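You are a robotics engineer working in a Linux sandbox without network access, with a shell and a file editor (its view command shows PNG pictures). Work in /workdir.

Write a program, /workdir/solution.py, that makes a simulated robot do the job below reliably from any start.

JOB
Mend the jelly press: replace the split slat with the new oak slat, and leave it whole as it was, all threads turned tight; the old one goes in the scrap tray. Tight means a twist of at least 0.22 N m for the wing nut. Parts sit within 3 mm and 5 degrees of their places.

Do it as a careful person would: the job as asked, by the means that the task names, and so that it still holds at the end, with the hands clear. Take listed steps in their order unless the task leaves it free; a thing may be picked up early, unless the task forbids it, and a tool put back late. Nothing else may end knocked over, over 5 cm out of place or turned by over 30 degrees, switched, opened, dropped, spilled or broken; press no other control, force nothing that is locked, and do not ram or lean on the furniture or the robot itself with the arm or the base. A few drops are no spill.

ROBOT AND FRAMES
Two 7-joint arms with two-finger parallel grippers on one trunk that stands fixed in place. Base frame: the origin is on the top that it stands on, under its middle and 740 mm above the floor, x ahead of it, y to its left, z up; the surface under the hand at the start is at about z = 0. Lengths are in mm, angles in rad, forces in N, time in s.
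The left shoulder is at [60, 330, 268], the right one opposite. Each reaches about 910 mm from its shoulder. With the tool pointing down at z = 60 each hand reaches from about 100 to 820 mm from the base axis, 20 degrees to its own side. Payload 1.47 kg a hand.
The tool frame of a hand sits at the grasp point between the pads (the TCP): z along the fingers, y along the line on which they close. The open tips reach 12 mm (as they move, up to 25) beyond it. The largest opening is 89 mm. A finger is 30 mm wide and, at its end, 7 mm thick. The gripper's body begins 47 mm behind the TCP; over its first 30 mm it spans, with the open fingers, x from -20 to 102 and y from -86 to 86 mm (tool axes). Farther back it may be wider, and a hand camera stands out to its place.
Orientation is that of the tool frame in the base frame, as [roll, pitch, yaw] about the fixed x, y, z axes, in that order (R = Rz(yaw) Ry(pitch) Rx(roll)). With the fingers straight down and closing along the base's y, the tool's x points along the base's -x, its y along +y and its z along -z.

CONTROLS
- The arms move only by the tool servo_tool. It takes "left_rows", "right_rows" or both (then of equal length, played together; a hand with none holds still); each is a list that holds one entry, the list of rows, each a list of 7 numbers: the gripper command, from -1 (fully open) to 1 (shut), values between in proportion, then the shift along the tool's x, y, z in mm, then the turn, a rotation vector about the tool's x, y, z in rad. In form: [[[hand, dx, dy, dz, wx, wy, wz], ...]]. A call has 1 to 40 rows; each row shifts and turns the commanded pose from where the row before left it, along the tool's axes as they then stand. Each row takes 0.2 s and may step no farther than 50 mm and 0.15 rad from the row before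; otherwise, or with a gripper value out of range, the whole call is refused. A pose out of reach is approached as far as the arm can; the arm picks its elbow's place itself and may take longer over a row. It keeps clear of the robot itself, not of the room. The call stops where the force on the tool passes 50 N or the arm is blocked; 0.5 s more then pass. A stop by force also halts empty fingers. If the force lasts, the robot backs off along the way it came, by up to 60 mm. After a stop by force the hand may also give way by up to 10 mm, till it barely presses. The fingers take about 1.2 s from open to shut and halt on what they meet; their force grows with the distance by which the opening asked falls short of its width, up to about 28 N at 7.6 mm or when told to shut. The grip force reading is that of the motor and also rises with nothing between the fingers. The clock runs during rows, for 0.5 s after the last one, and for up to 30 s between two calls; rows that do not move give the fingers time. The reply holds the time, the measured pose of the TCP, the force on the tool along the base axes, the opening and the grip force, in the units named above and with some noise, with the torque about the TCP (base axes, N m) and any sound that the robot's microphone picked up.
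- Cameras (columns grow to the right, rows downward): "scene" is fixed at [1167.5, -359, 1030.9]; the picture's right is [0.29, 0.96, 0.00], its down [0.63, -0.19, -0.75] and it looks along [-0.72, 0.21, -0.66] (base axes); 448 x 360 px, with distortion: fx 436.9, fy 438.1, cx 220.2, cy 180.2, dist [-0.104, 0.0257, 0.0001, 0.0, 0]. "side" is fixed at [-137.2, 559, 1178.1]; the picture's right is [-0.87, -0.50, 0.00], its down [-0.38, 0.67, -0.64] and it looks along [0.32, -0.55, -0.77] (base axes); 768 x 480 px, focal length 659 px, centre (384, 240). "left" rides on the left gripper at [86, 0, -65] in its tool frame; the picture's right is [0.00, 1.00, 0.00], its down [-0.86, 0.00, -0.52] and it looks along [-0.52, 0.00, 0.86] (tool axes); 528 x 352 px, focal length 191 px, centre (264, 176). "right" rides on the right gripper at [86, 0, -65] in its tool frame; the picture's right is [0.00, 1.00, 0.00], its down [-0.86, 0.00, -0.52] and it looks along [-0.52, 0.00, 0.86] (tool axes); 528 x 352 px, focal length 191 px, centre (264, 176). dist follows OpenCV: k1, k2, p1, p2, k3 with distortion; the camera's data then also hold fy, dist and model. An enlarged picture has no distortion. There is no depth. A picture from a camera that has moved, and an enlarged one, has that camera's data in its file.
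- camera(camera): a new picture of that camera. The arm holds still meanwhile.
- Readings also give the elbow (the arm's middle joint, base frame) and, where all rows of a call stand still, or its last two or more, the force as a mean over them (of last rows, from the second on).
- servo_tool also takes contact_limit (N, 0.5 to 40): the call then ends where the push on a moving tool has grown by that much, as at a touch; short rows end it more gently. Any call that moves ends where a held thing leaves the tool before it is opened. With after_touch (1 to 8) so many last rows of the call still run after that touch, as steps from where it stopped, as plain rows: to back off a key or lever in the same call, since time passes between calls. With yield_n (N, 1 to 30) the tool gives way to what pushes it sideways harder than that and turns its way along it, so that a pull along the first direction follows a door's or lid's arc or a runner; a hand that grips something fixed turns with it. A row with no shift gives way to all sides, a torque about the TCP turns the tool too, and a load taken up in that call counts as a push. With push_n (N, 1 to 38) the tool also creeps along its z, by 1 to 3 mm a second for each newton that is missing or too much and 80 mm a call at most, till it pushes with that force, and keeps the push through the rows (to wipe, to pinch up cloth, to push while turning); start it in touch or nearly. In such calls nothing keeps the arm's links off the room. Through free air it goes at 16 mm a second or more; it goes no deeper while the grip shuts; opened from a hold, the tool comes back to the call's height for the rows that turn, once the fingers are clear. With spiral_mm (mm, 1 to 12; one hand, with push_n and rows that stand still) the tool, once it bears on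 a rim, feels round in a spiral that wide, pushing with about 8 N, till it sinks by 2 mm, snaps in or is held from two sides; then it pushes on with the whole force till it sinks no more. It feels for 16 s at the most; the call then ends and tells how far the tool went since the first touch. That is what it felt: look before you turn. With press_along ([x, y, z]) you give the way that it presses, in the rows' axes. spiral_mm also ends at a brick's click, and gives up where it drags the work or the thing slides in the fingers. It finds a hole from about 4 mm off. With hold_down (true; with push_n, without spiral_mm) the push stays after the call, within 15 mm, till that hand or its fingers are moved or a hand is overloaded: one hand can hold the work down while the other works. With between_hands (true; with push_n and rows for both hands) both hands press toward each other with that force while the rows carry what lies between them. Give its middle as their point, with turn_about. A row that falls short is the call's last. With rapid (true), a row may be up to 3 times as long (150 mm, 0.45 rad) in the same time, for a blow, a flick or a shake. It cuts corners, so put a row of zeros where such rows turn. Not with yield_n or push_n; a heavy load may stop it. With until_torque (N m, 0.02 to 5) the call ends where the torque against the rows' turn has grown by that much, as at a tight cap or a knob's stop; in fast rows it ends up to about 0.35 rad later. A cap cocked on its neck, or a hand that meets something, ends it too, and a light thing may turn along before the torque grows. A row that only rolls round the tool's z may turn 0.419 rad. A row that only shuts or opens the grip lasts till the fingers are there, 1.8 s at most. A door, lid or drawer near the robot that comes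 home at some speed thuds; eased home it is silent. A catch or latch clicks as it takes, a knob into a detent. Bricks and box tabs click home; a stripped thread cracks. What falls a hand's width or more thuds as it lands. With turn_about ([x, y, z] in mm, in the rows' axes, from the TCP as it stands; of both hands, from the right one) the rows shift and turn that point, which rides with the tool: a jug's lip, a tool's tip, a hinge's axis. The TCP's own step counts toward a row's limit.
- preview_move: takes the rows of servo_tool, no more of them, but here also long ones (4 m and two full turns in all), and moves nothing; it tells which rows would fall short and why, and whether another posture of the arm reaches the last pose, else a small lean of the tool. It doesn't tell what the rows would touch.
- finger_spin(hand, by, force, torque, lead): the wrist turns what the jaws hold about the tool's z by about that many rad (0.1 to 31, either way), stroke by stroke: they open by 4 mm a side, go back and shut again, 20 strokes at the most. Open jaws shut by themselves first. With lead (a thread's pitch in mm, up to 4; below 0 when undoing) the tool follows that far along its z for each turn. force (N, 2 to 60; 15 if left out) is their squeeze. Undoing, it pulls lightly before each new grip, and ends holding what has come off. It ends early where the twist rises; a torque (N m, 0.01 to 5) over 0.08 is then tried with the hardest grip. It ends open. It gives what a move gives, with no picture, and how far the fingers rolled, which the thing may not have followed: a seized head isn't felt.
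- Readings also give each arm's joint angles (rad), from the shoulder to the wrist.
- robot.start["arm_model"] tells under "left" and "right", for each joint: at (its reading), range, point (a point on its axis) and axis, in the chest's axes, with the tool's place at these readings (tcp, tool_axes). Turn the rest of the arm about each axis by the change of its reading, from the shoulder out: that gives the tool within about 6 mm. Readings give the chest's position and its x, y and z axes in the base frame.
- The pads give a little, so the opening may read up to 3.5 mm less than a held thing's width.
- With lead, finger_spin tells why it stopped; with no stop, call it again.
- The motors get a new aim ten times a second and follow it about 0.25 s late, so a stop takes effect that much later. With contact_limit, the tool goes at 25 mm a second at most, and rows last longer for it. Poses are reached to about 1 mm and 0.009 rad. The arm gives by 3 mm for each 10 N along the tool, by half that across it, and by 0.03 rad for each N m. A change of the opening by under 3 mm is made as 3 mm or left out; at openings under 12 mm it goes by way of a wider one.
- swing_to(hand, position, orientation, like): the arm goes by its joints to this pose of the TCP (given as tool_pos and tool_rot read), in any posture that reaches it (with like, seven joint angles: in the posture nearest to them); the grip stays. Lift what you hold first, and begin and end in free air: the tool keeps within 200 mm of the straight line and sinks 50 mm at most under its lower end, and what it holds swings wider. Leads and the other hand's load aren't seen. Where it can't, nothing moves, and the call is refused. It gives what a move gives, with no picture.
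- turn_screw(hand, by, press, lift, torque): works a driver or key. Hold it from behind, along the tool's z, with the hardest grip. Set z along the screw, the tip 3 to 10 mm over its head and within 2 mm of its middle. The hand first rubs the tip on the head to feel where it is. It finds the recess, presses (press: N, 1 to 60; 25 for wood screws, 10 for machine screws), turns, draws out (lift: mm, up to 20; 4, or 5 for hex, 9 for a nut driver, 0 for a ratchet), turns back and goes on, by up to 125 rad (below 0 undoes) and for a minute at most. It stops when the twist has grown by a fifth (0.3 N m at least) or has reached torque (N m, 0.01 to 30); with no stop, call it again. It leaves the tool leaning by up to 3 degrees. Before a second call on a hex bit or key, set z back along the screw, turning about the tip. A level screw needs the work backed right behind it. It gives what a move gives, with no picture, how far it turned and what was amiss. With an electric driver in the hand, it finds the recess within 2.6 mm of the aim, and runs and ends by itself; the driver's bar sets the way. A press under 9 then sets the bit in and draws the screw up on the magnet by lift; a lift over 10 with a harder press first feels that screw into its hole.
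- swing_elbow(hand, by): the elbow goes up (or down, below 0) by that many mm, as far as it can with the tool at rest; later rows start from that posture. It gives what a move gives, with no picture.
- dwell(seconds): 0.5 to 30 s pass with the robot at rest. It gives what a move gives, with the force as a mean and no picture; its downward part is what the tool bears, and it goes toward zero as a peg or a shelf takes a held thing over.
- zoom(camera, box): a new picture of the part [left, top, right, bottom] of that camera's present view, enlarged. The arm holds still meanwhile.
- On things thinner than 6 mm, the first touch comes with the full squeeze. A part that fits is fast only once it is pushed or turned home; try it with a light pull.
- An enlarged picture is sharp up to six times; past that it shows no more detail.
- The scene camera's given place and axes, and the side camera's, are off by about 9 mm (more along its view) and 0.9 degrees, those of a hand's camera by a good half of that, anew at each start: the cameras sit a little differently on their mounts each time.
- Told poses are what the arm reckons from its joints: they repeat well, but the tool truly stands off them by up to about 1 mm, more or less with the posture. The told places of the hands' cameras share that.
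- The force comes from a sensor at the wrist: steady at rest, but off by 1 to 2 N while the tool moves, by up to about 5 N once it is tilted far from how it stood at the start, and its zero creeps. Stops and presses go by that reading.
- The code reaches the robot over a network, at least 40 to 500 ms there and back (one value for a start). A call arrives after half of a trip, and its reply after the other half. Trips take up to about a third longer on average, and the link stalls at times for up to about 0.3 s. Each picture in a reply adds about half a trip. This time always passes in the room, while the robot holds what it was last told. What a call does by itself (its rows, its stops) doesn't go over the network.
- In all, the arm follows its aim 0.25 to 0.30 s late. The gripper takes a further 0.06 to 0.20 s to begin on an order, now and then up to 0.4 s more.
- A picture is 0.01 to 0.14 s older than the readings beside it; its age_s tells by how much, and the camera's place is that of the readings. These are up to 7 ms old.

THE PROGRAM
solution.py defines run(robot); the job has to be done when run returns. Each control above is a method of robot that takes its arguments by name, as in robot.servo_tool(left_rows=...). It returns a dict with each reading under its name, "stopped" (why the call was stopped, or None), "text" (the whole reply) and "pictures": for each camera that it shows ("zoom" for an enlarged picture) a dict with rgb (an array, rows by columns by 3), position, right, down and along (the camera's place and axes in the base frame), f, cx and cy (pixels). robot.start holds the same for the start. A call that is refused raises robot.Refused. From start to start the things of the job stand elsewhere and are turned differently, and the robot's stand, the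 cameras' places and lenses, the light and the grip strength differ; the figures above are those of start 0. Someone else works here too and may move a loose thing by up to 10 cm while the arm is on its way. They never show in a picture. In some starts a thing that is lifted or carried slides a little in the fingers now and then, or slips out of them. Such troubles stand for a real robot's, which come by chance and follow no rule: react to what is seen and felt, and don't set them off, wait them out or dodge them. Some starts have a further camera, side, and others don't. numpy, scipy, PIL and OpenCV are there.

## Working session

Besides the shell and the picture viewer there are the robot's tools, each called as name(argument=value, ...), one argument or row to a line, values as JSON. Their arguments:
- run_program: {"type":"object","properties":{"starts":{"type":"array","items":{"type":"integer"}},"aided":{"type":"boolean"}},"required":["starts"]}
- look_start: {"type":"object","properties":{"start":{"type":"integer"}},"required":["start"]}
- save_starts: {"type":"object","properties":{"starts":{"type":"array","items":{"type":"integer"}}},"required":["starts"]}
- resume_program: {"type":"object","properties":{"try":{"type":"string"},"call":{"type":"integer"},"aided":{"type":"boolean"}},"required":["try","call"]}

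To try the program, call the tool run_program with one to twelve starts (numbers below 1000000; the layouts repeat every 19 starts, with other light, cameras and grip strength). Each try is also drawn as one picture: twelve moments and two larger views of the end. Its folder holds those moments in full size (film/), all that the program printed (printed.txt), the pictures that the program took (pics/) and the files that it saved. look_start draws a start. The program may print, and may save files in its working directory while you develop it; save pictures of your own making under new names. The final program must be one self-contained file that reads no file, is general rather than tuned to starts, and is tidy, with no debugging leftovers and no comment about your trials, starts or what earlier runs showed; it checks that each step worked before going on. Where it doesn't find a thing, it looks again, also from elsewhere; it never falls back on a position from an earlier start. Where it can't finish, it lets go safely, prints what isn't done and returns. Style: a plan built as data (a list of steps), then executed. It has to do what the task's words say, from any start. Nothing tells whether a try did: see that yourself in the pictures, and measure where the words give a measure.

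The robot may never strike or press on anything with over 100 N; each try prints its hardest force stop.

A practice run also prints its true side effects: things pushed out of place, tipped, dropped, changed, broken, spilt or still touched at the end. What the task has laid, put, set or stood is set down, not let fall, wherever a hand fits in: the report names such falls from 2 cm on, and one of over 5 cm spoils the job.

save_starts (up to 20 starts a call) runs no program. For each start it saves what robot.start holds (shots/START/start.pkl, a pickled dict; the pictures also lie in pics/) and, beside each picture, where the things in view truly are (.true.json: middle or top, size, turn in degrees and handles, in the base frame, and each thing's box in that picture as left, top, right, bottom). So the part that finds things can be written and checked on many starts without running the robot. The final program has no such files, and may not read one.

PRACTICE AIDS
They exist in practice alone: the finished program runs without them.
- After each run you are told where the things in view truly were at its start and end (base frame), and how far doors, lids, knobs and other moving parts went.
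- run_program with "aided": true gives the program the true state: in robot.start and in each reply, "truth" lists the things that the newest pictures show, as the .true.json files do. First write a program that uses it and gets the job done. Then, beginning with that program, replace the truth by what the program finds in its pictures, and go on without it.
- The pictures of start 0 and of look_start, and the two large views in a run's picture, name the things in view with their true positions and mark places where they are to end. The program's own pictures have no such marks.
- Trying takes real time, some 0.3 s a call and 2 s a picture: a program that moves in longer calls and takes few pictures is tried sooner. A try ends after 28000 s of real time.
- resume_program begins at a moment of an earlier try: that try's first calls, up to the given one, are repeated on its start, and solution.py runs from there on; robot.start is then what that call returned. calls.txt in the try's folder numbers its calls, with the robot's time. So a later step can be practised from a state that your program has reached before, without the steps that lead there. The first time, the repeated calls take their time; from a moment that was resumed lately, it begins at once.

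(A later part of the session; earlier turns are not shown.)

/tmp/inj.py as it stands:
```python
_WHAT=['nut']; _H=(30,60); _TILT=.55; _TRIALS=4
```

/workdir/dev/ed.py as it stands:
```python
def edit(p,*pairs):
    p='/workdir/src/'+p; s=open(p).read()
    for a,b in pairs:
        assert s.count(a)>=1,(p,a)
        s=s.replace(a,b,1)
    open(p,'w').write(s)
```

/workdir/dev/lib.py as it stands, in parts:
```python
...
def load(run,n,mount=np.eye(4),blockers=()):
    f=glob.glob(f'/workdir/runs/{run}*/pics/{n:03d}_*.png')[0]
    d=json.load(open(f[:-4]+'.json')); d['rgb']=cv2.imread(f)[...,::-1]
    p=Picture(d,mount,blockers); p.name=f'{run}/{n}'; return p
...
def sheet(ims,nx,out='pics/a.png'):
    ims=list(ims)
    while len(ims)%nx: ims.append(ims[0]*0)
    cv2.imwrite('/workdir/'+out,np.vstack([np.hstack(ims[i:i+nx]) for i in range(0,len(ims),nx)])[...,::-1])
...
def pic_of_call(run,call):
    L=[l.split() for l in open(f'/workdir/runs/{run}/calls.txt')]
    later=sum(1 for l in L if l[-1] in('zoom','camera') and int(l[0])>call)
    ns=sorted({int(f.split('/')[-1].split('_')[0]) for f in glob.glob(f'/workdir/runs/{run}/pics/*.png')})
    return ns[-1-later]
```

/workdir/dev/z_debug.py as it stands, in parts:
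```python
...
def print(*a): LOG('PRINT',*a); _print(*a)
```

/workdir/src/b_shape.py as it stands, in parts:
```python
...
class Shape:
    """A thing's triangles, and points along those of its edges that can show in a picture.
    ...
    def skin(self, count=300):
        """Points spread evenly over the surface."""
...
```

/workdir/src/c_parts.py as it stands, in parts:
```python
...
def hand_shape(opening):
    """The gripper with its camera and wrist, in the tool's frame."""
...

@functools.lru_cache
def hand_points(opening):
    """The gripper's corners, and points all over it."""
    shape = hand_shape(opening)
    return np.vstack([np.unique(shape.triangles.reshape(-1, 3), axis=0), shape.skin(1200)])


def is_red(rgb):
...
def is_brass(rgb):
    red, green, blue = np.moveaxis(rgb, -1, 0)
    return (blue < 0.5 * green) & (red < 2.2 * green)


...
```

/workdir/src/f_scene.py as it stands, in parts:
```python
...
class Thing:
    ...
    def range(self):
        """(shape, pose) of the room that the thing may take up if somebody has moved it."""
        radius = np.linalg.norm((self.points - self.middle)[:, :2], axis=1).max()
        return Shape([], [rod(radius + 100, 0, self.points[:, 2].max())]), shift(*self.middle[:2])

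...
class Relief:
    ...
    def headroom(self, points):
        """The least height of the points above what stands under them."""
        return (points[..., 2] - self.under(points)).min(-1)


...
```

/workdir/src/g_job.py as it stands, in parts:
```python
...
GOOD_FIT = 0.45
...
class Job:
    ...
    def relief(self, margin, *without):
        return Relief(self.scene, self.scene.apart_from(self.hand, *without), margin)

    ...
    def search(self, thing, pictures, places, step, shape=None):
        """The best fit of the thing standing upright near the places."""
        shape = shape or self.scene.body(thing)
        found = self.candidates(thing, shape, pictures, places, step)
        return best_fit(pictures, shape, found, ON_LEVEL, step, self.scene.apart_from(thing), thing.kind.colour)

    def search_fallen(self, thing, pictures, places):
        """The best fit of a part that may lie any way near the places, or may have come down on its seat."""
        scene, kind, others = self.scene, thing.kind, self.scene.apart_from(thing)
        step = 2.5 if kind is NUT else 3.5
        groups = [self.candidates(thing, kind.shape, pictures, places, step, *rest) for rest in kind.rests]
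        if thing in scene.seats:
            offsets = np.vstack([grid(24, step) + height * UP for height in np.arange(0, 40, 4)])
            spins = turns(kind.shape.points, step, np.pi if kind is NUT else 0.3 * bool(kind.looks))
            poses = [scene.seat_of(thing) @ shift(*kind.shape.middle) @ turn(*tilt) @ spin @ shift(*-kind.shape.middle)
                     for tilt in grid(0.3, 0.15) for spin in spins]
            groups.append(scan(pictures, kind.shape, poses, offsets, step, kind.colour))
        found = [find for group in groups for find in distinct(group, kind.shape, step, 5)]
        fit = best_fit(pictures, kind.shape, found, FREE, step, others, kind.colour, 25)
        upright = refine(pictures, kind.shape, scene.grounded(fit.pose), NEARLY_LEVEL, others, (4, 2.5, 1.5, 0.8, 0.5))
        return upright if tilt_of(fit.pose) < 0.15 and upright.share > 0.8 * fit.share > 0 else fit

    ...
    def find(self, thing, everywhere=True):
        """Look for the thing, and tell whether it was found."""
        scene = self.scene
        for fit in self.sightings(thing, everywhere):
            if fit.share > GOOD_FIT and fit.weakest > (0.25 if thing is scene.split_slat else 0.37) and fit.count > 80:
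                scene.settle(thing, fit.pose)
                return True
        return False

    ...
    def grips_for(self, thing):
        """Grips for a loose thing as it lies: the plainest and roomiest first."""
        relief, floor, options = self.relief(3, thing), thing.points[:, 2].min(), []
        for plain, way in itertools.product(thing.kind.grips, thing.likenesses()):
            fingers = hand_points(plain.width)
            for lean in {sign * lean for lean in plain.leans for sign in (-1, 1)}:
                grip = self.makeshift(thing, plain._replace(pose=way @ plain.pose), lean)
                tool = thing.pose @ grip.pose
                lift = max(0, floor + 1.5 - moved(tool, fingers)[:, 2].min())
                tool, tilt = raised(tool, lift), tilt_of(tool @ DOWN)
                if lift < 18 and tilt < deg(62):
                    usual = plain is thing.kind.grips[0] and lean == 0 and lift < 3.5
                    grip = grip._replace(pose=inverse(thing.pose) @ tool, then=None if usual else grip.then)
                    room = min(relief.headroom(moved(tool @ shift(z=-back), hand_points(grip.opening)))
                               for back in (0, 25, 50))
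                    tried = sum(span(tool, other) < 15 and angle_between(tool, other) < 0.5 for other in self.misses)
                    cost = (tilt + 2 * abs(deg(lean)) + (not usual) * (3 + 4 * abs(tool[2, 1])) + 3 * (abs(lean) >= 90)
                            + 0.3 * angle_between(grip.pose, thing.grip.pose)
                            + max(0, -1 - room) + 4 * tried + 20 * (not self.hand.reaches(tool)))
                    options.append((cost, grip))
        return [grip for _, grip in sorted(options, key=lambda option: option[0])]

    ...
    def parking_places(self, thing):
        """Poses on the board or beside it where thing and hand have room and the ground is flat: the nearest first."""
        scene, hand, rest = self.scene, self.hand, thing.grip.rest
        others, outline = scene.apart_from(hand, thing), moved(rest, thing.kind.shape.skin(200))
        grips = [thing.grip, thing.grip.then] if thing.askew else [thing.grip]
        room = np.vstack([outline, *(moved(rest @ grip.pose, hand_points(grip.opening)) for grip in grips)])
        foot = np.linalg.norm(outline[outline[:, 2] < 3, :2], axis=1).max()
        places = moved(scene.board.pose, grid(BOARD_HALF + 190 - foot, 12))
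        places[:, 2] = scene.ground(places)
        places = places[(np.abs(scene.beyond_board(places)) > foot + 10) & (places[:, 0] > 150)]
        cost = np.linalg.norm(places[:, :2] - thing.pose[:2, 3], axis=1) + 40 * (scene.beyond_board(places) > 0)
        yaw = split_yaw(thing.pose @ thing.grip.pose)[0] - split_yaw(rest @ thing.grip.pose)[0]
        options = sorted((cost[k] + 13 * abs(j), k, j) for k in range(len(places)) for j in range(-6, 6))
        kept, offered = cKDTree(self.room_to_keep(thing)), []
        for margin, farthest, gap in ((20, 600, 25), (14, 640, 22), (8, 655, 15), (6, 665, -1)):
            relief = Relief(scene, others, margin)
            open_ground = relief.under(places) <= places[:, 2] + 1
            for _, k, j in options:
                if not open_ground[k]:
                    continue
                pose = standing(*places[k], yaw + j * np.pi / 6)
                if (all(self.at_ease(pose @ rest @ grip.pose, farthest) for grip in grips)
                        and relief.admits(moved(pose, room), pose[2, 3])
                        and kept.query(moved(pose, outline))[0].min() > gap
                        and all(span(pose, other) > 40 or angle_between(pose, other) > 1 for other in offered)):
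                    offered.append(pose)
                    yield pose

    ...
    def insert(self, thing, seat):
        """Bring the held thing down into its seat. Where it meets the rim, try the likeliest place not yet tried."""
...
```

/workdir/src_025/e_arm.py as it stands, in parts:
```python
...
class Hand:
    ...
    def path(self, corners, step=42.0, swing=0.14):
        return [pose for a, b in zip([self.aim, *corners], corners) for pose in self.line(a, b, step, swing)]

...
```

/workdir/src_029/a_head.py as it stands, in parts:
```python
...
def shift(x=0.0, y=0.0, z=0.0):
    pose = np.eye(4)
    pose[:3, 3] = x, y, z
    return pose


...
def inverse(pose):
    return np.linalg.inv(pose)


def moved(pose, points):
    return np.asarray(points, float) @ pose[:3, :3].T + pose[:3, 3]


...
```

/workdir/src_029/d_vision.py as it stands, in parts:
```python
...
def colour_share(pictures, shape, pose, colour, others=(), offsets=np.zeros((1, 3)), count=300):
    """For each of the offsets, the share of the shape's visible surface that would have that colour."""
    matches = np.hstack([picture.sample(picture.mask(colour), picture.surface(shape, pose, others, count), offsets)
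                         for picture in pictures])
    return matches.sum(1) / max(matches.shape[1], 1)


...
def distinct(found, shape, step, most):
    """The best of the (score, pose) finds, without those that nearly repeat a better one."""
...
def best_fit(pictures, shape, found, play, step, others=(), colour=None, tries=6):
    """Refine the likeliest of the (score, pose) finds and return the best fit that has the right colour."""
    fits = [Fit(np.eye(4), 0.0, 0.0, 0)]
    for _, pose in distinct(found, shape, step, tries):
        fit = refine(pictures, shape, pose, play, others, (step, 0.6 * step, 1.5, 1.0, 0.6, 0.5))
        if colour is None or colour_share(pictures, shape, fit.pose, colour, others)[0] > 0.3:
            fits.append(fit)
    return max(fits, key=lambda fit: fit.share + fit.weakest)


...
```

```bash
cd /workdir; for s in 51 53 54 55 65 67; do echo == $s; grep -E "NOW wing nut \[[0-9., -]* [0-9][0-9]?\.0\]|FIT search_fallen|      mid|PRINT|RECOV" runs/032_start$s/log.txt | cut -c1-150 | head -42; done | grep -v "mid \[0"; python - <<'E'
import pickle,numpy as np
s=pickle.load(open('/workdir/shots/0/start.pkl','rb')); m=s['arm_model']['right']
print(m.keys() if isinstance(m,dict) else type(m))
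A=np.array(m['tool_axes']); t=np.array(m['tcp'])
for j in m['joints']: print(np.round(A@(np.array(j['point'])-t)),np.round(A@np.array(j['axis']),2))
E
```

```text
== 51
 143 PRINT second wing nut: it slipped out of the fingers
 177 RECOVERED
 192 PRINT second wing nut: it slipped out of the fingers
 226 RECOVERED
 241 PRINT second wing nut: it slipped out of the fingers
 249       NOW wing nut [247.0, -122.0, 20.0] -159.0 119
 249       mid [ 247.25 -122.24   21.44]
 249 FIT search_fallen second wing nut 0.56/0.50 358 col 0.74 [ 250.92 -131.28   26.54] y-161.36 t117.57 d [-4.69 21.22 14.54] 2.8s
 276 PRINT second wing nut: it slipped out of the fingers
 284       NOW wing nut [327.0, -369.0, 20.0] -122.0 95
 284       mid [ 326.78 -369.64   20.75]
 284 FIT search_fallen second wing nut 0.60/0.56 350 col 0.77 [ 317.43 -364.17   22.68] y56.84 t100.12 d [-23.01 -29.28  10.68] 2.2s
 305 PRINT second wing nut: the fingers missed the second wing nut
 328 PRINT second wing nut: the fingers missed the second wing nut
 336       NOW wing nut [340.0, -345.0, 20.0] -119.0 95
 336       mid [ 340.1  -345.53   20.5 ]
 336 FIT search_fallen second wing nut 0.58/0.54 341 col 0.79 [ 330.9  -339.96   22.8 ] y62.74 t102.09 d [ 2.71 13.76  1.54] 2.5s
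 348 PRINT second wing nut: the second wing nut was not where it had been
 371 PRINT second wing nut: the fingers missed the second wing nut
 393 PRINT second wing nut: the fingers missed the second wing nut
 409 PRINT second wing nut: the second wing nut was not where it had been
 409 PRINT Stopped: the second wing nut could not be brought. Not done: trial 2; trial 3
== 53
 100 PRINT second wing nut: it slipped out of the fingers
 116       mid [ 250.09 -303.08   43.86]
 116 FIT search_fallen new slat 0.48/0.43 158 col 0.97 [ 258.97 -301.13    4.9 ] y-82.36 t13.13 d [13.57  3.02 -7.1 ] 1.2s
 153 PRINT second wing nut: it slipped out of the fingers
 161       NOW wing nut [395.0, -171.0, 20.0] -83.0 95
 161       mid [ 395.42 -170.26   19.69]
 161 FIT search_fallen second wing nut 0.65/0.59 348 col 0.77 [ 384.6  -171.66   21.09] y96.09 t97.32 d [17.02 -0.45  9.09] 1.5s
 182 PRINT second wing nut: the fingers missed the second wing nut
 207 PRINT second wing nut: the fingers missed the second wing nut
 229 PRINT second wing nut: the fingers missed the second wing nut
 252 PRINT second wing nut: the fingers missed the second wing nut
 274 PRINT second wing nut: the fingers missed the second wing nut
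 297 PRINT second wing nut: the fingers missed the second wing nut
 320 PRINT second wing nut: the fingers missed the second wing nut
 320 PRINT Stopped: the second wing nut could not be brought. Not done: trial 0; trial 1; trial 2; trial 3
== 54
 139 PRINT second wing nut: something stood in the way
 184 RECOVERED
 199 PRINT second wing nut: it slipped out of the fingers
 207       NOW wing nut [282.0, -425.0, 23.0] 136.0 0
 207       mid [ 281.47 -425.64   23.14]
 207 FIT search_fallen second wing nut 0.45/0.40 353 col 0.72 [ 281.53 -425.54   12.14] y-42.38 t0.65 d [-13.81  19.96   0.14] 1.6s
 219 PRINT second wing nut: the second wing nut was not where it had been
 226       NOW wing nut [349.0, -441.0, 23.0] 115.0 0
 226       mid [ 349.7  -441.38   21.62]
 226 FIT search_fallen second wing nut 0.49/0.45 351 col 0.75 [ 349.9  -441.67   10.63] y-65.45 t1.83 d [ 68.43 -16.    -1.37] 2.0s
 258 RECOVERED
 272 PRINT second wing nut: it slipped out of the fingers
 280       NOW wing nut [272.0, -543.0, 8.0] -36.0 95
 280       mid [ 272.01 -542.24   10.18]
 280 FIT search_fallen second wing nut 0.41/0.32 367 col 0.65 [ 278.34 -533.25   10.51] y-34.51 t91.69 d [-23.69 -88.94  -1.49] 2.9s
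 284       NOW wing nut [272.0, -543.0, 8.0] -36.0 95
 284       mid [ 271.7  -543.72    7.91]
 284 FIT search_fallen second wing nut 0.50/0.47 338 col 0.61 [ 278.44 -535.03    8.1 ] y-37.70 t90.96 d [-23.59 -90.72  -3.9 ] 2.1s
 340 RECOVERED
 354 PRINT second wing nut: it slipped out of the fingers
 362       NOW wing nut [293.0, -520.0, 11.0] -110.0 0
 362       mid [ 292.56 -520.75    9.89]
 362 FIT search_fallen second wing nut 0.48/0.44 371 col 0.81 [ 292.76 -520.83   -1.11] y70.10 t1.16 d [ 5.11 14.3  -1.11] 1.6s
 393 RECOVERED
== 55
 135 PRINT second wing nut: something stood in the way
 183 RECOVERED
 197 PRINT second wing nut: it slipped out of the fingers
 232 RECOVERED
 246 PRINT second wing nut: it slipped out of the fingers
 280 RECOVERED
 295 PRINT second wing nut: it slipped out of the fingers
 323 PRINT second wing nut: it slipped out of the fingers
 360 RECOVERED
== 65
 125 PRINT second wing nut: something stood in the way
 171 RECOVERED
 187 PRINT second wing nut: it slipped out of the fingers
 195       NOW wing nut [384.0, -309.0, 8.0] -93.0 95
 195       mid [ 383.92 -310.14    8.37]
 195 FIT search_fallen second wing nut 0.62/0.56 342 col 0.73 [ 394.86 -310.85    9.26] y-94.47 t94.67 d [67.03 -5.05  9.26] 2.0s
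 224 PRINT second wing nut: something stood in the way
 226 PRINT second wing nut: the arm was held up on its way
 230 PRINT second wing nut: it slipped out of the fingers
 238       NOW wing nut [302.0, -111.0, 27.0] 170.0 0
 238       mid [ 302.24 -111.43   27.73]
 238 FIT search_fallen second wing nut 0.58/0.55 340 col 0.36 [ 301.83 -111.23   16.74] y-9.62 t2.38 d [-12.6   -4.66   4.74] 2.5s
 251 PRINT second wing nut: the second wing nut was not where it had been
 258       NOW wing nut [302.0, -111.0, 27.0] 170.0 0
 258       mid [ 302.07 -111.21   27.84]
 258 FIT search_fallen second wing nut 0.59/0.55 343 col 0.30 [ 301.71 -111.01   16.85] y-9.59 t2.15 d [-0.76  0.52  1.83] 3.4s
 288 RECOVERED
 302 PRINT second wing nut: it slipped out of the fingers
 336 RECOVERED
 350 PRINT second wing nut: it slipped out of the fingers
 384 RECOVERED
== 67
 141 PRINT second wing nut: something stood in the way
 185 RECOVERED
 199 PRINT second wing nut: it slipped out of the fingers
 234 RECOVERED
 248 PRINT second wing nut: it slipped out of the fingers
 256       NOW wing nut [338.0, 47.0, 20.0] -5.0 95
 256       mid [337.84  46.88  18.54]
 256 FIT search_fallen second wing nut 0.41/0.38 359 col 0.68 [339.3   57.76  19.24] y-6.38 t93.65 d [  1.62 -22.73   7.24] 1.9s
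 260       NOW wing nut [338.0, 47.0, 20.0] -5.0 95
 260       mid [337.63  47.08  17.28]
 260 FIT search_fallen second wing nut 0.46/0.37 326 col 0.73 [338.97  57.99  17.86] y-6.08 t93.01 d [  1.29 -22.5    5.86] 2.9s
 272 PRINT second wing nut: something stood in the way
 299 PRINT second wing nut: the arm was held up on its way
 300 PRINT second wing nut: it slipped out of the fingers
 308       NOW wing nut [335.0, 31.0, 20.0] 17.0 95
 308       mid [333.75  31.93  20.59]
 308 FIT search_fallen second wing nut 0.49/0.41 346 col 0.74 [330.57  42.39  21.76] y15.04 t96.10 d [ -1.82 -15.2    9.76] 1.7s
 326 PRINT second wing nut: the fingers missed the second wing nut
 351 PRINT second wing nut: the fingers missed the second wing nut
 398 PRINT second wing nut: the fingers missed the second wing nut
 482 RECOVERED
 496 PRINT second wing nut: it slipped out of the fingers
 530 RECOVERED
dict_keys(['at', 'range', 'point', 'axis', 'slides', 'tcp', 'tool_axes'])Traceback (most recent call last):
  File "<stdin>", line 5, in <module>
KeyError: 'joints'
```

```bash
cd /workdir; cat dev/lib.py; python - <<'E'
import pickle,numpy as np
s=pickle.load(open('/workdir/shots/0/start.pkl','rb')); m=s['arm_model']['right']
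A=np.array(m['tool_axes']); t=np.array(m['tcp'])
for p,a in zip(m['point'],m['axis']): print(np.round(A@(np.array(p)-t)),np.round(A@np.array(a),2))
E
```

```text
import glob,json,pickle,os,time,numpy as np,cv2
np.set_printoptions(precision=2,suppress=True,linewidth=200)
for _f in sorted(glob.glob('/workdir/src/[a-y]_*.py')): exec(compile(open(_f).read(),_f,'exec'))
def load(run,n,mount=np.eye(4),blockers=()):
    f=glob.glob(f'/workdir/runs/{run}*/pics/{n:03d}_*.png')[0]
    d=json.load(open(f[:-4]+'.json')); d['rgb']=cv2.imread(f)[...,::-1]
    p=Picture(d,mount,blockers); p.name=f'{run}/{n}'; return p
def draw(p,things,others=(),k=2,crop=None):
    im=cv2.resize(np.clip(p.rgb,0,255).astype(np.uint8),None,fx=k,fy=k,interpolation=cv2.INTER_CUBIC)
    for i,(s,T) in enumerate(things):
        idx=p.outline(s,T,[*things[:i],*things[i+1:],*others])
        if not len(idx): continue
        pts,px,nr=p.trace(s,T,idx); w=p.edges_near(px,nr,max(.4*p.scale_at(pts.mean(0)),1))[1]
        for q,ww in zip(px,w): cv2.circle(im,tuple(np.round(((q+.5)*k-.5)*16).astype(int)),18,(0,255,0) if ww else (0,200,255),-1,cv2.LINE_AA,4)
    cv2.putText(im,getattr(p,'name',''),(3,15),0,.5,(255,255,0),1)
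    return im
def sheet(ims,nx,out='pics/a.png'):
    ims=list(ims)
    while len(ims)%nx: ims.append(ims[0]*0)
    cv2.imwrite('/workdir/'+out,np.vstack([np.hstack(ims[i:i+nx]) for i in range(0,len(ims),nx)])[...,::-1])
def pp(T): return '%s yaw %.2f tilt %.2f'%(T[:3,3],np.degrees(yaw_of(T)),np.degrees(tilt_of(T)))

def toolof(p): return p.told@inverse(CAM_NOM)
CAM_NOM=shift(86,0,-65); CAM_NOM[:3,:3]=np.c_[[0,1,0],[-.8542,0,-.52],[-.52,0,.8542]]
def loadall(run,w=89):
    ns=sorted({int(f.split('/')[-1][:3]) for f in glob.glob(f'/workdir/runs/{run}/pics/*.png')}-{0})
    P=[load(run,n) for n in ns]
    for p in P: p.blockers=[(hand_shape(w),toolof(p))]
    return P

class _U(pickle.Unpickler):
    def persistent_load(s,p): return None if p=='robot' else globals()[p[2:] if p[:2]=='C:' else p]
def state(run,step):
    f=glob.glob(f'/workdir/runs/{run}/state_{step:02d}_*.pkl')[0]
    i,n,d,_=_U(open(f,'rb')).load(); job=Job.__new__(Job); job.__dict__.update(d); return job

def pic_of_call(run,call):
    L=[l.split() for l in open(f'/workdir/runs/{run}/calls.txt')]
    later=sum(1 for l in L if l[-1] in('zoom','camera') and int(l[0])>call)
    ns=sorted({int(f.split('/')[-1].split('_')[0]) for f in glob.glob(f'/workdir/runs/{run}/pics/*.png')})
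    return ns[-1-later]
[ 319. -232.  170.] [-0.  0. -1.]
[ 319. -232.  170.] [0.72 0.7  0.  ]
[ 364. -278. -117.] [ 0.15 -0.16 -0.98]
[ 323. -247. -128.] [ 0.61  0.79 -0.03]
[  60.  -47. -247.] [-0.79  0.61 -0.12]
[  60.  -47. -247.] [0.61 0.79 0.  ]
[   0.   -0. -150.] [-0. -0.  1.]
```

```bash
cd /workdir; awk '$1>=212 && $1<=231' runs/032_start65/log.txt | cut -c1-420; cat > /tmp/t.py <<'E'
import sys; sys.path.insert(0,'dev')
from lib import *
ims=[]
for run,c in (('032_start51',348),('032_start51',409),('032_start65',251),('032_start65',223)):
    p=load(run,pic_of_call(run,c)); im=np.clip(p.rgb,0,255).astype(np.uint8); ims+=[im,(im*is_brass(p.rgb)[...,None]).astype(np.uint8)]
sheet(ims,4)
E
python /tmp/t.py
```

```text
 212    t378 n1 g-0.12 [ 370.5 -302.3   46.3] J7 1.47 F [-0.2, -0.6, 0.0] Tz 0.06 w 50.0   
 213    t379 n5 g-0.12 [ 376.6 -305.5   33.1] J7 1.50 F [0.0, 0.1, 1.6] Tz 0.06 w 50.0 {'contact_limit': 5}  
 214    t380 n1 g0.03 [ 376.4 -305.4   33.2] J7 1.50 F [-1.2, -0.1, 1.3] Tz 0.07 w 43.2   
 215    t382 n9 g0.03 [ 376.6 -305.4   33.2] J7 1.50 F [-0.7, -0.3, 0.7] Tz 0.05 w 43.2 {'contact_limit': 2} stopped in row 2 (right hand): the force on the tool changed by as much as was asked; the  
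 216    t383 n1 g1.00 [ 376.5 -305.4   33.3] J7 1.50 F [-0.8, -0.4, 0.8] Tz 0.04 w 38.1   
 217    t385 n7 g1.00 [ 377.  -305.9   61. ] J7 1.40 F [-0.4, -0.4, 0.1] Tz 0.05 w 38.1 {'contact_limit': 15}  
 218    preview every row is in reach
 219    preview every row is in reach
 220    preview every row is in reach
 221    preview every row is in reach
 222    t397 n34 g1.00 [ 349.4 -434.9   95.9] J7 1.66 F [-0.3, -0.7, -0.4] Tz 0.07 w 38.1   
 223 FIT measure_held second wing nut 0.84/0.79 154  [ 374.54 -421.78   79.96] y-58.12 t2.24 d [0.76 1.04 0.64] 0.2s
 224    t400 n13 g1.00 [ 349.2 -435.4   72. ] J7 1.60 F [2.1, -1.6, 4.1] Tz 0.33 w 38.1 {'contact_limit': 8} stopped in row 7 (right hand): the force on the tool changed by as much as was asked; the  
 224 PRINT second wing nut: something stood in the way
 225    t402 n7 g1.00 [ 345.5 -439.7  329.7] J7 2.26 F [-0.9, -0.6, 0.2] Tz 0.02 w 38.1   
 226    t411 n39 g1.00 [285.5 120.1 308.5] J7 0.55 F [-0.3, -0.1, -0.4] Tz 0.01 w 38.1   
 226 PRINT second wing nut: the arm was held up on its way
 227    t412 n1 g1.00 [285.9 120.3 330.3] J7 0.52 F [-0.1, -0.5, -0.4] Tz 0.01 w 38.1   
 228    t413 n4 g1.00 [289.3 124.7 301. ] J7 0.49 F [-0.4, -0.4, -0.3] Tz 0.01 w 38.1   
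 229 FIT fit_near press 0.77/0.74 534 col 0.95 [289.53 124.46  12.25] y-118.35 t0.03 d [ 0.45 -0.18  0.15] 0.3s
 230    t416 n10 g1.00 [ 311.5 -111.3  300.5] J7 0.71 F [-0.3, -0.1, -0.3] Tz 0.0 w 0.0  stopped in row 10 (right hand): the held thing left the tool; the commanded pose is now th ['heard: thud']
 230 PRINT second wing nut: it slipped out of the fingers
 231    t418 n1 g-0.12 [ 311.5 -111.2  300.3] J7 0.71 F [-0.4, -0.1, -0.3] Tz 0.01 w 50.0   
```

View /workdir/pics/a.png

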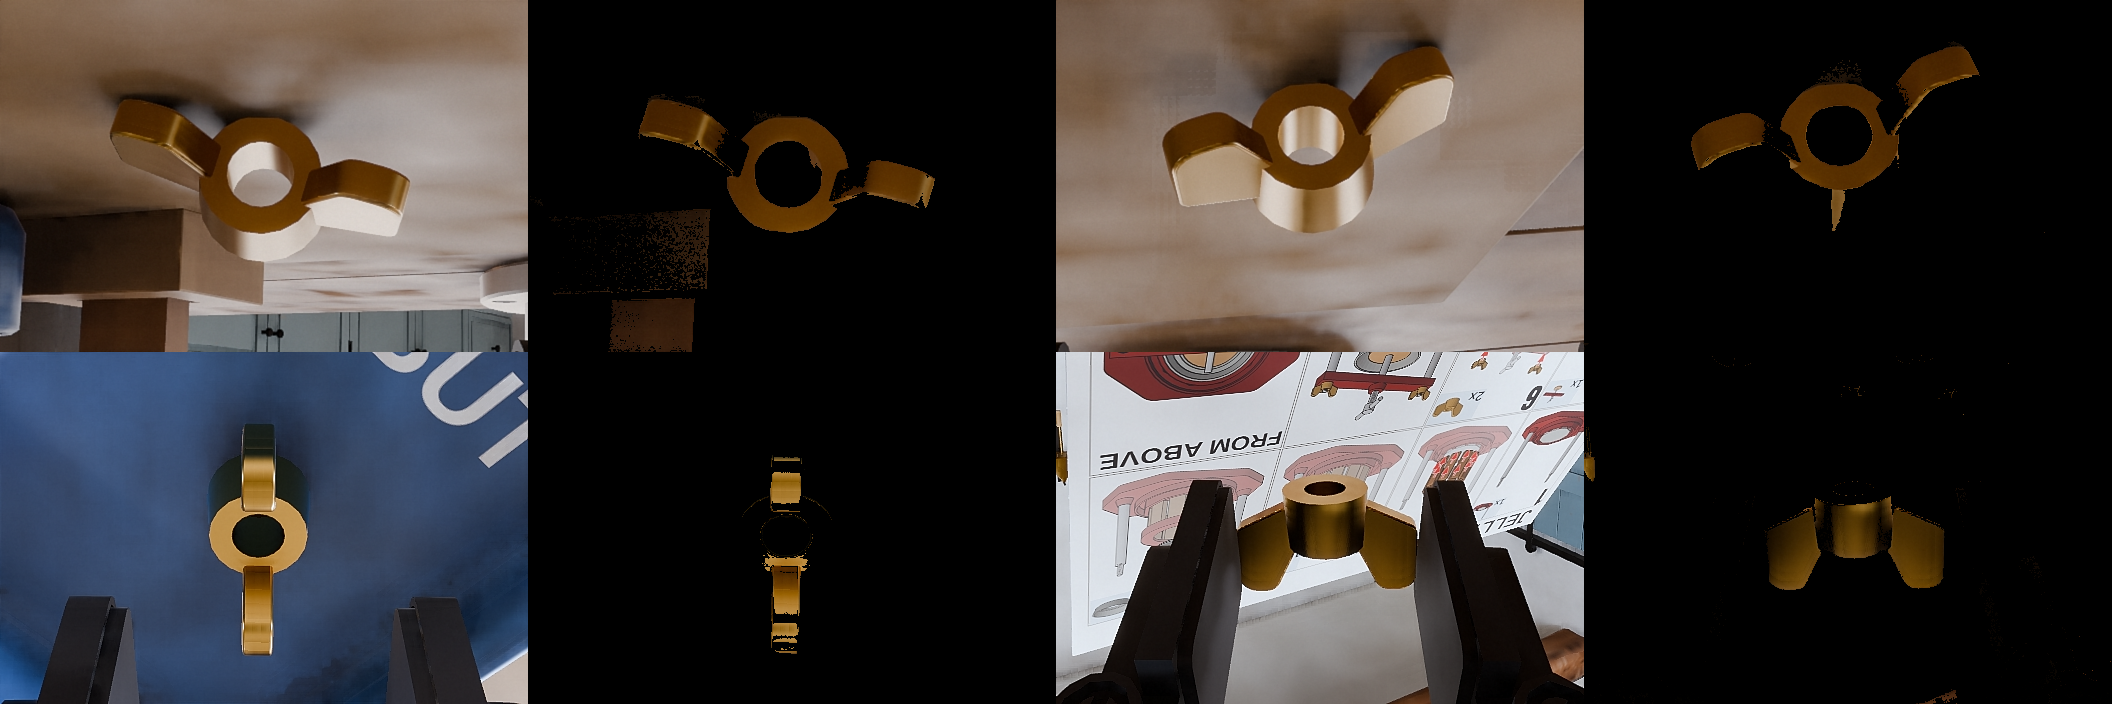

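```bash
cd /workdir; ls runs/032_start65/film | head -20; python - <<'E'
import json,glob
for k in range(19):
    names={}
    for f in glob.glob(f'shots/{k}/pics/*.true.json'):
        d=json.load(open(f)); d=d if isinstance(d,list) else d.get('things',d)
        for t in d:
            if not any(w in t['name'] for w in('slat','nut','hoop','collar','yoke')): names[t['name']]=(t.get('centre') or t.get('top'),t.get('size'))
    print(k,names)
E
```

```text
00_0s.png
01_33s.png
02_62s.png
03_97s.png
04_123s.png
05_154s.png
06_193s.png
07_247s.png
08_325s.png
09_471s.png
10_590s.png
11_702s.png
0 {'jelly press base': ([295.0, 53.0, 109.0], [210.0, 144.0, 193.0])}
1 {'jelly press base': ([375.0, -82.0, 109.0], [210.0, 144.0, 193.0])}
2 {'jelly press base': ([289.0, -9.0, 109.0], [210.0, 144.0, 193.0])}
3 {'jelly press base': ([278.0, 91.0, 109.0], [210.0, 144.0, 193.0])}
4 {'jelly press base': ([354.0, 58.0, 109.0], [210.0, 144.0, 193.0]), 'scrap tray inside': ([374.0, -330.0, 16.0], [92.0, 112.0])}
5 {'jelly press base': ([336.0, 99.0, 109.0], [210.0, 144.0, 193.0])}
6 {'jelly press base': ([237.0, -73.0, 109.0], [210.0, 144.0, 193.0]), 'scrap tray inside': ([317.0, -297.0, 16.0], [92.0, 112.0])}
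7 {'jelly press base': ([371.0, 90.0, 109.0], [210.0, 144.0, 193.0])}
8 {'jelly press base': ([289.0, 125.0, 109.0], [210.0, 144.0, 193.0])}
9 {'jelly press base': ([294.0, 107.0, 109.0], [210.0, 144.0, 193.0])}
10 {'jelly press base': ([228.0, -81.0, 109.0], [210.0, 144.0, 193.0])}
11 {'jelly press base': ([349.0, -18.0, 109.0], [210.0, 144.0, 193.0]), 'scrap tray inside': ([422.0, -233.0, 16.0], [92.0, 112.0]), 'press board': ([369.0, 29.0, 14.0], [650.0, 250.0, 28.0])}
12 {'jelly press base': ([275.0, 24.0, 109.0], [210.0, 144.0, 193.0])}
13 {'jelly press base': ([316.0, 100.0, 109.0], [210.0, 144.0, 193.0])}
14 {'jelly press base': ([306.0, 51.0, 109.0], [210.0, 144.0, 193.0]), 'scrap tray inside': ([379.0, -145.0, 16.0], [92.0, 112.0])}
15 {'jelly press base': ([318.0, 62.0, 109.0], [210.0, 144.0, 193.0])}
16 {'jelly press base': ([391.0, -127.0, 109.0], [210.0, 144.0, 193.0])}
17 {'jelly press base': ([299.0, 126.0, 109.0], [210.0, 144.0, 193.0])}
18 {'jelly press base': ([350.0, 89.0, 109.0], [210.0, 144.0, 193.0]), 'scrap tray inside': ([410.0, -127.0, 16.0], [92.0, 112.0])}
```

View /workdir/runs/032_start65/film.png

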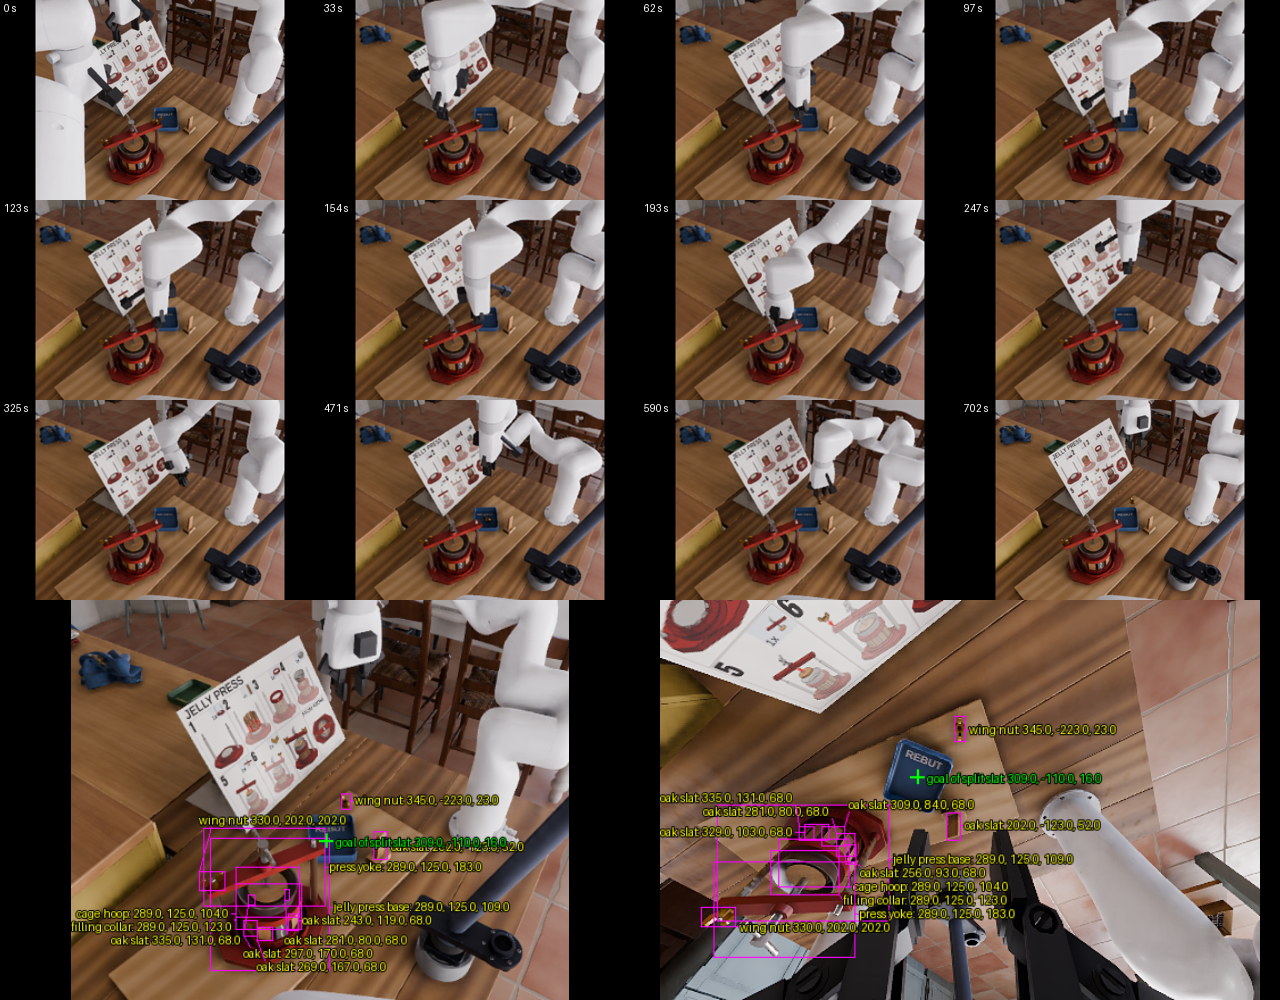

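```bash
cd /workdir; python - <<'E'
import sys; sys.path.insert(0,'dev')
from ed import edit
edit('c_parts.py',("""@functools.lru_cache
def hand_points(opening):
    \"\"\"The gripper's corners, and points all over it.\"\"\"
    shape = hand_shape(opening)
    return np.vstack([np.unique(shape.triangles.reshape(-1, 3), axis=0), shape.skin(1200)])
""","""@functools.lru_cache
def hand_points(opening, leaning=False):
    \"\"\"The gripper's corners and points all over it; where it leans, the joints behind it come low as well.\"\"\"
    shape, joints = hand_shape(opening), Shape([], [rod(120, -290, -205, 12)])
    corners = np.unique(shape.triangles.reshape(-1, 3), axis=0)
    return np.vstack([corners, shape.skin(1200), *[joints.skin(500)] * leaning])
"""))
edit('d_vision.py',('''    """Refine the likeliest of the (score, pose) finds and return the best fit that has the right colour."""''',
'''    """Refine the likeliest of the (score, pose) finds and return the best fit. A doubtful one needs the colour."""'''),
("""        if colour is None or colour_share(""","""        if colour is None or fit.weakest > 0.6 or colour_share("""))
edit('g_job.py',("""                if lift < 18 and tilt < deg(62):
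                    usual = plain is thing.kind.grips[0] and lean == 0 and lift < 3.5
                    grip = grip._replace(pose=inverse(thing.pose) @ tool, then=None if usual else grip.then)
                    room = min(relief.headroom(moved(tool @ shift(z=-back), hand_points(grip.opening)))
                               for back in (0, 25, 50))
""","""                if lift < 18 and tilt < deg(62) and moved(grip.rest @ grip.pose, fingers)[:, 2].min() > -8:
                    usual = plain is thing.kind.grips[0] and lean == 0 and lift < 3.5
                    grip = grip._replace(pose=inverse(thing.pose) @ tool, then=None if usual else grip.then)
                    points = hand_points(grip.opening, tilt > 0.2)
                    room = min(relief.headroom(moved(tool @ shift(z=-back), points)) for back in (0, 25, 50))
"""),
("""        room = np.vstack([outline, *(moved(rest @ grip.pose, hand_points(grip.opening)) for grip in grips)])
""","""        hands = [moved(rest @ grip.pose, hand_points(grip.opening, thing.askew)) for grip in grips]
        room = np.vstack([outline, *hands])
"""),
("""        found = [find for group in groups for find in distinct(group, kind.shape, step, 5)]
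""","""        found = [(np.inf, thing.pose), *(find for group in groups for find in distinct(group, kind.shape, step, 5))]
"""),
("""            if fit.share > GOOD_FIT and fit.weakest > (0.25 if thing is scene.split_slat else 0.37) and fit.count > 80:
""","""            weakest = 0.25 if thing is scene.split_slat or fit.share > 0.68 else 0.37
            if fit.share > GOOD_FIT and fit.weakest > weakest and fit.count > 80:
"""))
E
./build.sh dev/z_debug.py dev/h_drop.py /tmp/inj.py; cat dev/fitstat2.py; grep -h "FIT fit_near" runs/029_*/log.txt | grep -v " 0.00/0.00" | awk '{print $4,$5,$6,$7,$8}' | head -3; for r in 030 032; do grep -h "FIT" runs/${r}_*/log.txt | grep -E "col" | python -c "
import sys,re,collections
d=collections.defaultdict(list)
for l in sys.stdin:
    m=re.search(r'FIT (\S+) (.*?) ?(\d\.\d\d)/(-?\d\.\d\d) (\d+) col (\S+)',l)
    if float(m[3])>.6: d[m[1],m[2]].append(float(m[6]))
for k,v in d.items(): v.sort(); print(k,len(v),v[:4])
"; done
```

```text
import re,glob,sys,collections,numpy as np
D=collections.defaultdict(list)
for f in sum((glob.glob(f'/workdir/runs/{r}_*/log.txt') for r in sys.argv[1:]),[]):
    L=open(f).read().split('\n'); last={}
    for l in L:
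        m=re.match(r'\s*(\d+) FIT (\w+) (.*?) ?(\d\.\d\d)/(-?\d\.\d\d) (\d+)',l)
        if m:
            k=(m[1],m[2],m[3].replace('first ','').replace('second ','')); v=(float(m[4]),float(m[5]),int(m[6]))
            last[k]=max(last.get(k,v),v)
    for k,v in last.items():
        if v[0]>=.45: D[k[1:]].append(v)
for k,v in sorted(D.items()):
    v=np.array(v); print('%-32s n%3d share min %.2f med %.2f | weakest'%(' '.join(k),len(v),v[:,0].min(),np.median(v[:,0])),np.sort(v[:,1])[:5],'med %.2f'%np.median(v[:,1]),'| count',np.sort(v[:,2])[:3].astype(int))
first wing nut 0.81/0.68 133
first wing nut 0.90/0.83 166
second wing nut 0.86/0.82 135
('search', 'scrap tray') 8 [0.77, 0.81, 0.83, 0.83]
('search', 'new slat') 7 [0.98, 1.0, 1.0, 1.0]
('fit_near', 'second wing nut') 106 [0.32, 0.33, 0.39, 0.42]
('search_fallen', 'second wing nut') 9 [0.73, 0.77, 0.79, 0.81]
('fit_near', 'press') 56 [0.65, 0.68, 0.69, 0.71]
('fit_near', 'scrap tray') 55 [0.87, 0.87, 0.88, 0.88]
('fit_near', 'slat holder') 56 [0.88, 0.9, 0.92, 0.93]
('fit_near', 'new slat') 92 [0.81, 0.87, 0.89, 0.9]
('search_fallen', 'new slat') 5 [0.97, 1.0, 1.0, 1.0]
('search', 'scrap tray') 6 [0.8, 0.83, 0.84, 0.86]
('search', 'new slat') 6 [0.93, 0.96, 0.99, 0.99]
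('fit_near', 'second wing nut') 121 [0.36, 0.38, 0.42, 0.42]
('fit_near', 'press') 43 [0.6, 0.66, 0.66, 0.66]
('fit_near', 'scrap tray') 41 [0.84, 0.85, 0.87, 0.87]
('fit_near', 'slat holder') 42 [0.94, 0.95, 0.96, 0.96]
('fit_near', 'new slat') 37 [0.88, 0.96, 0.96, 0.96]
('search_fallen', 'second wing nut') 2 [0.73, 0.77]
```

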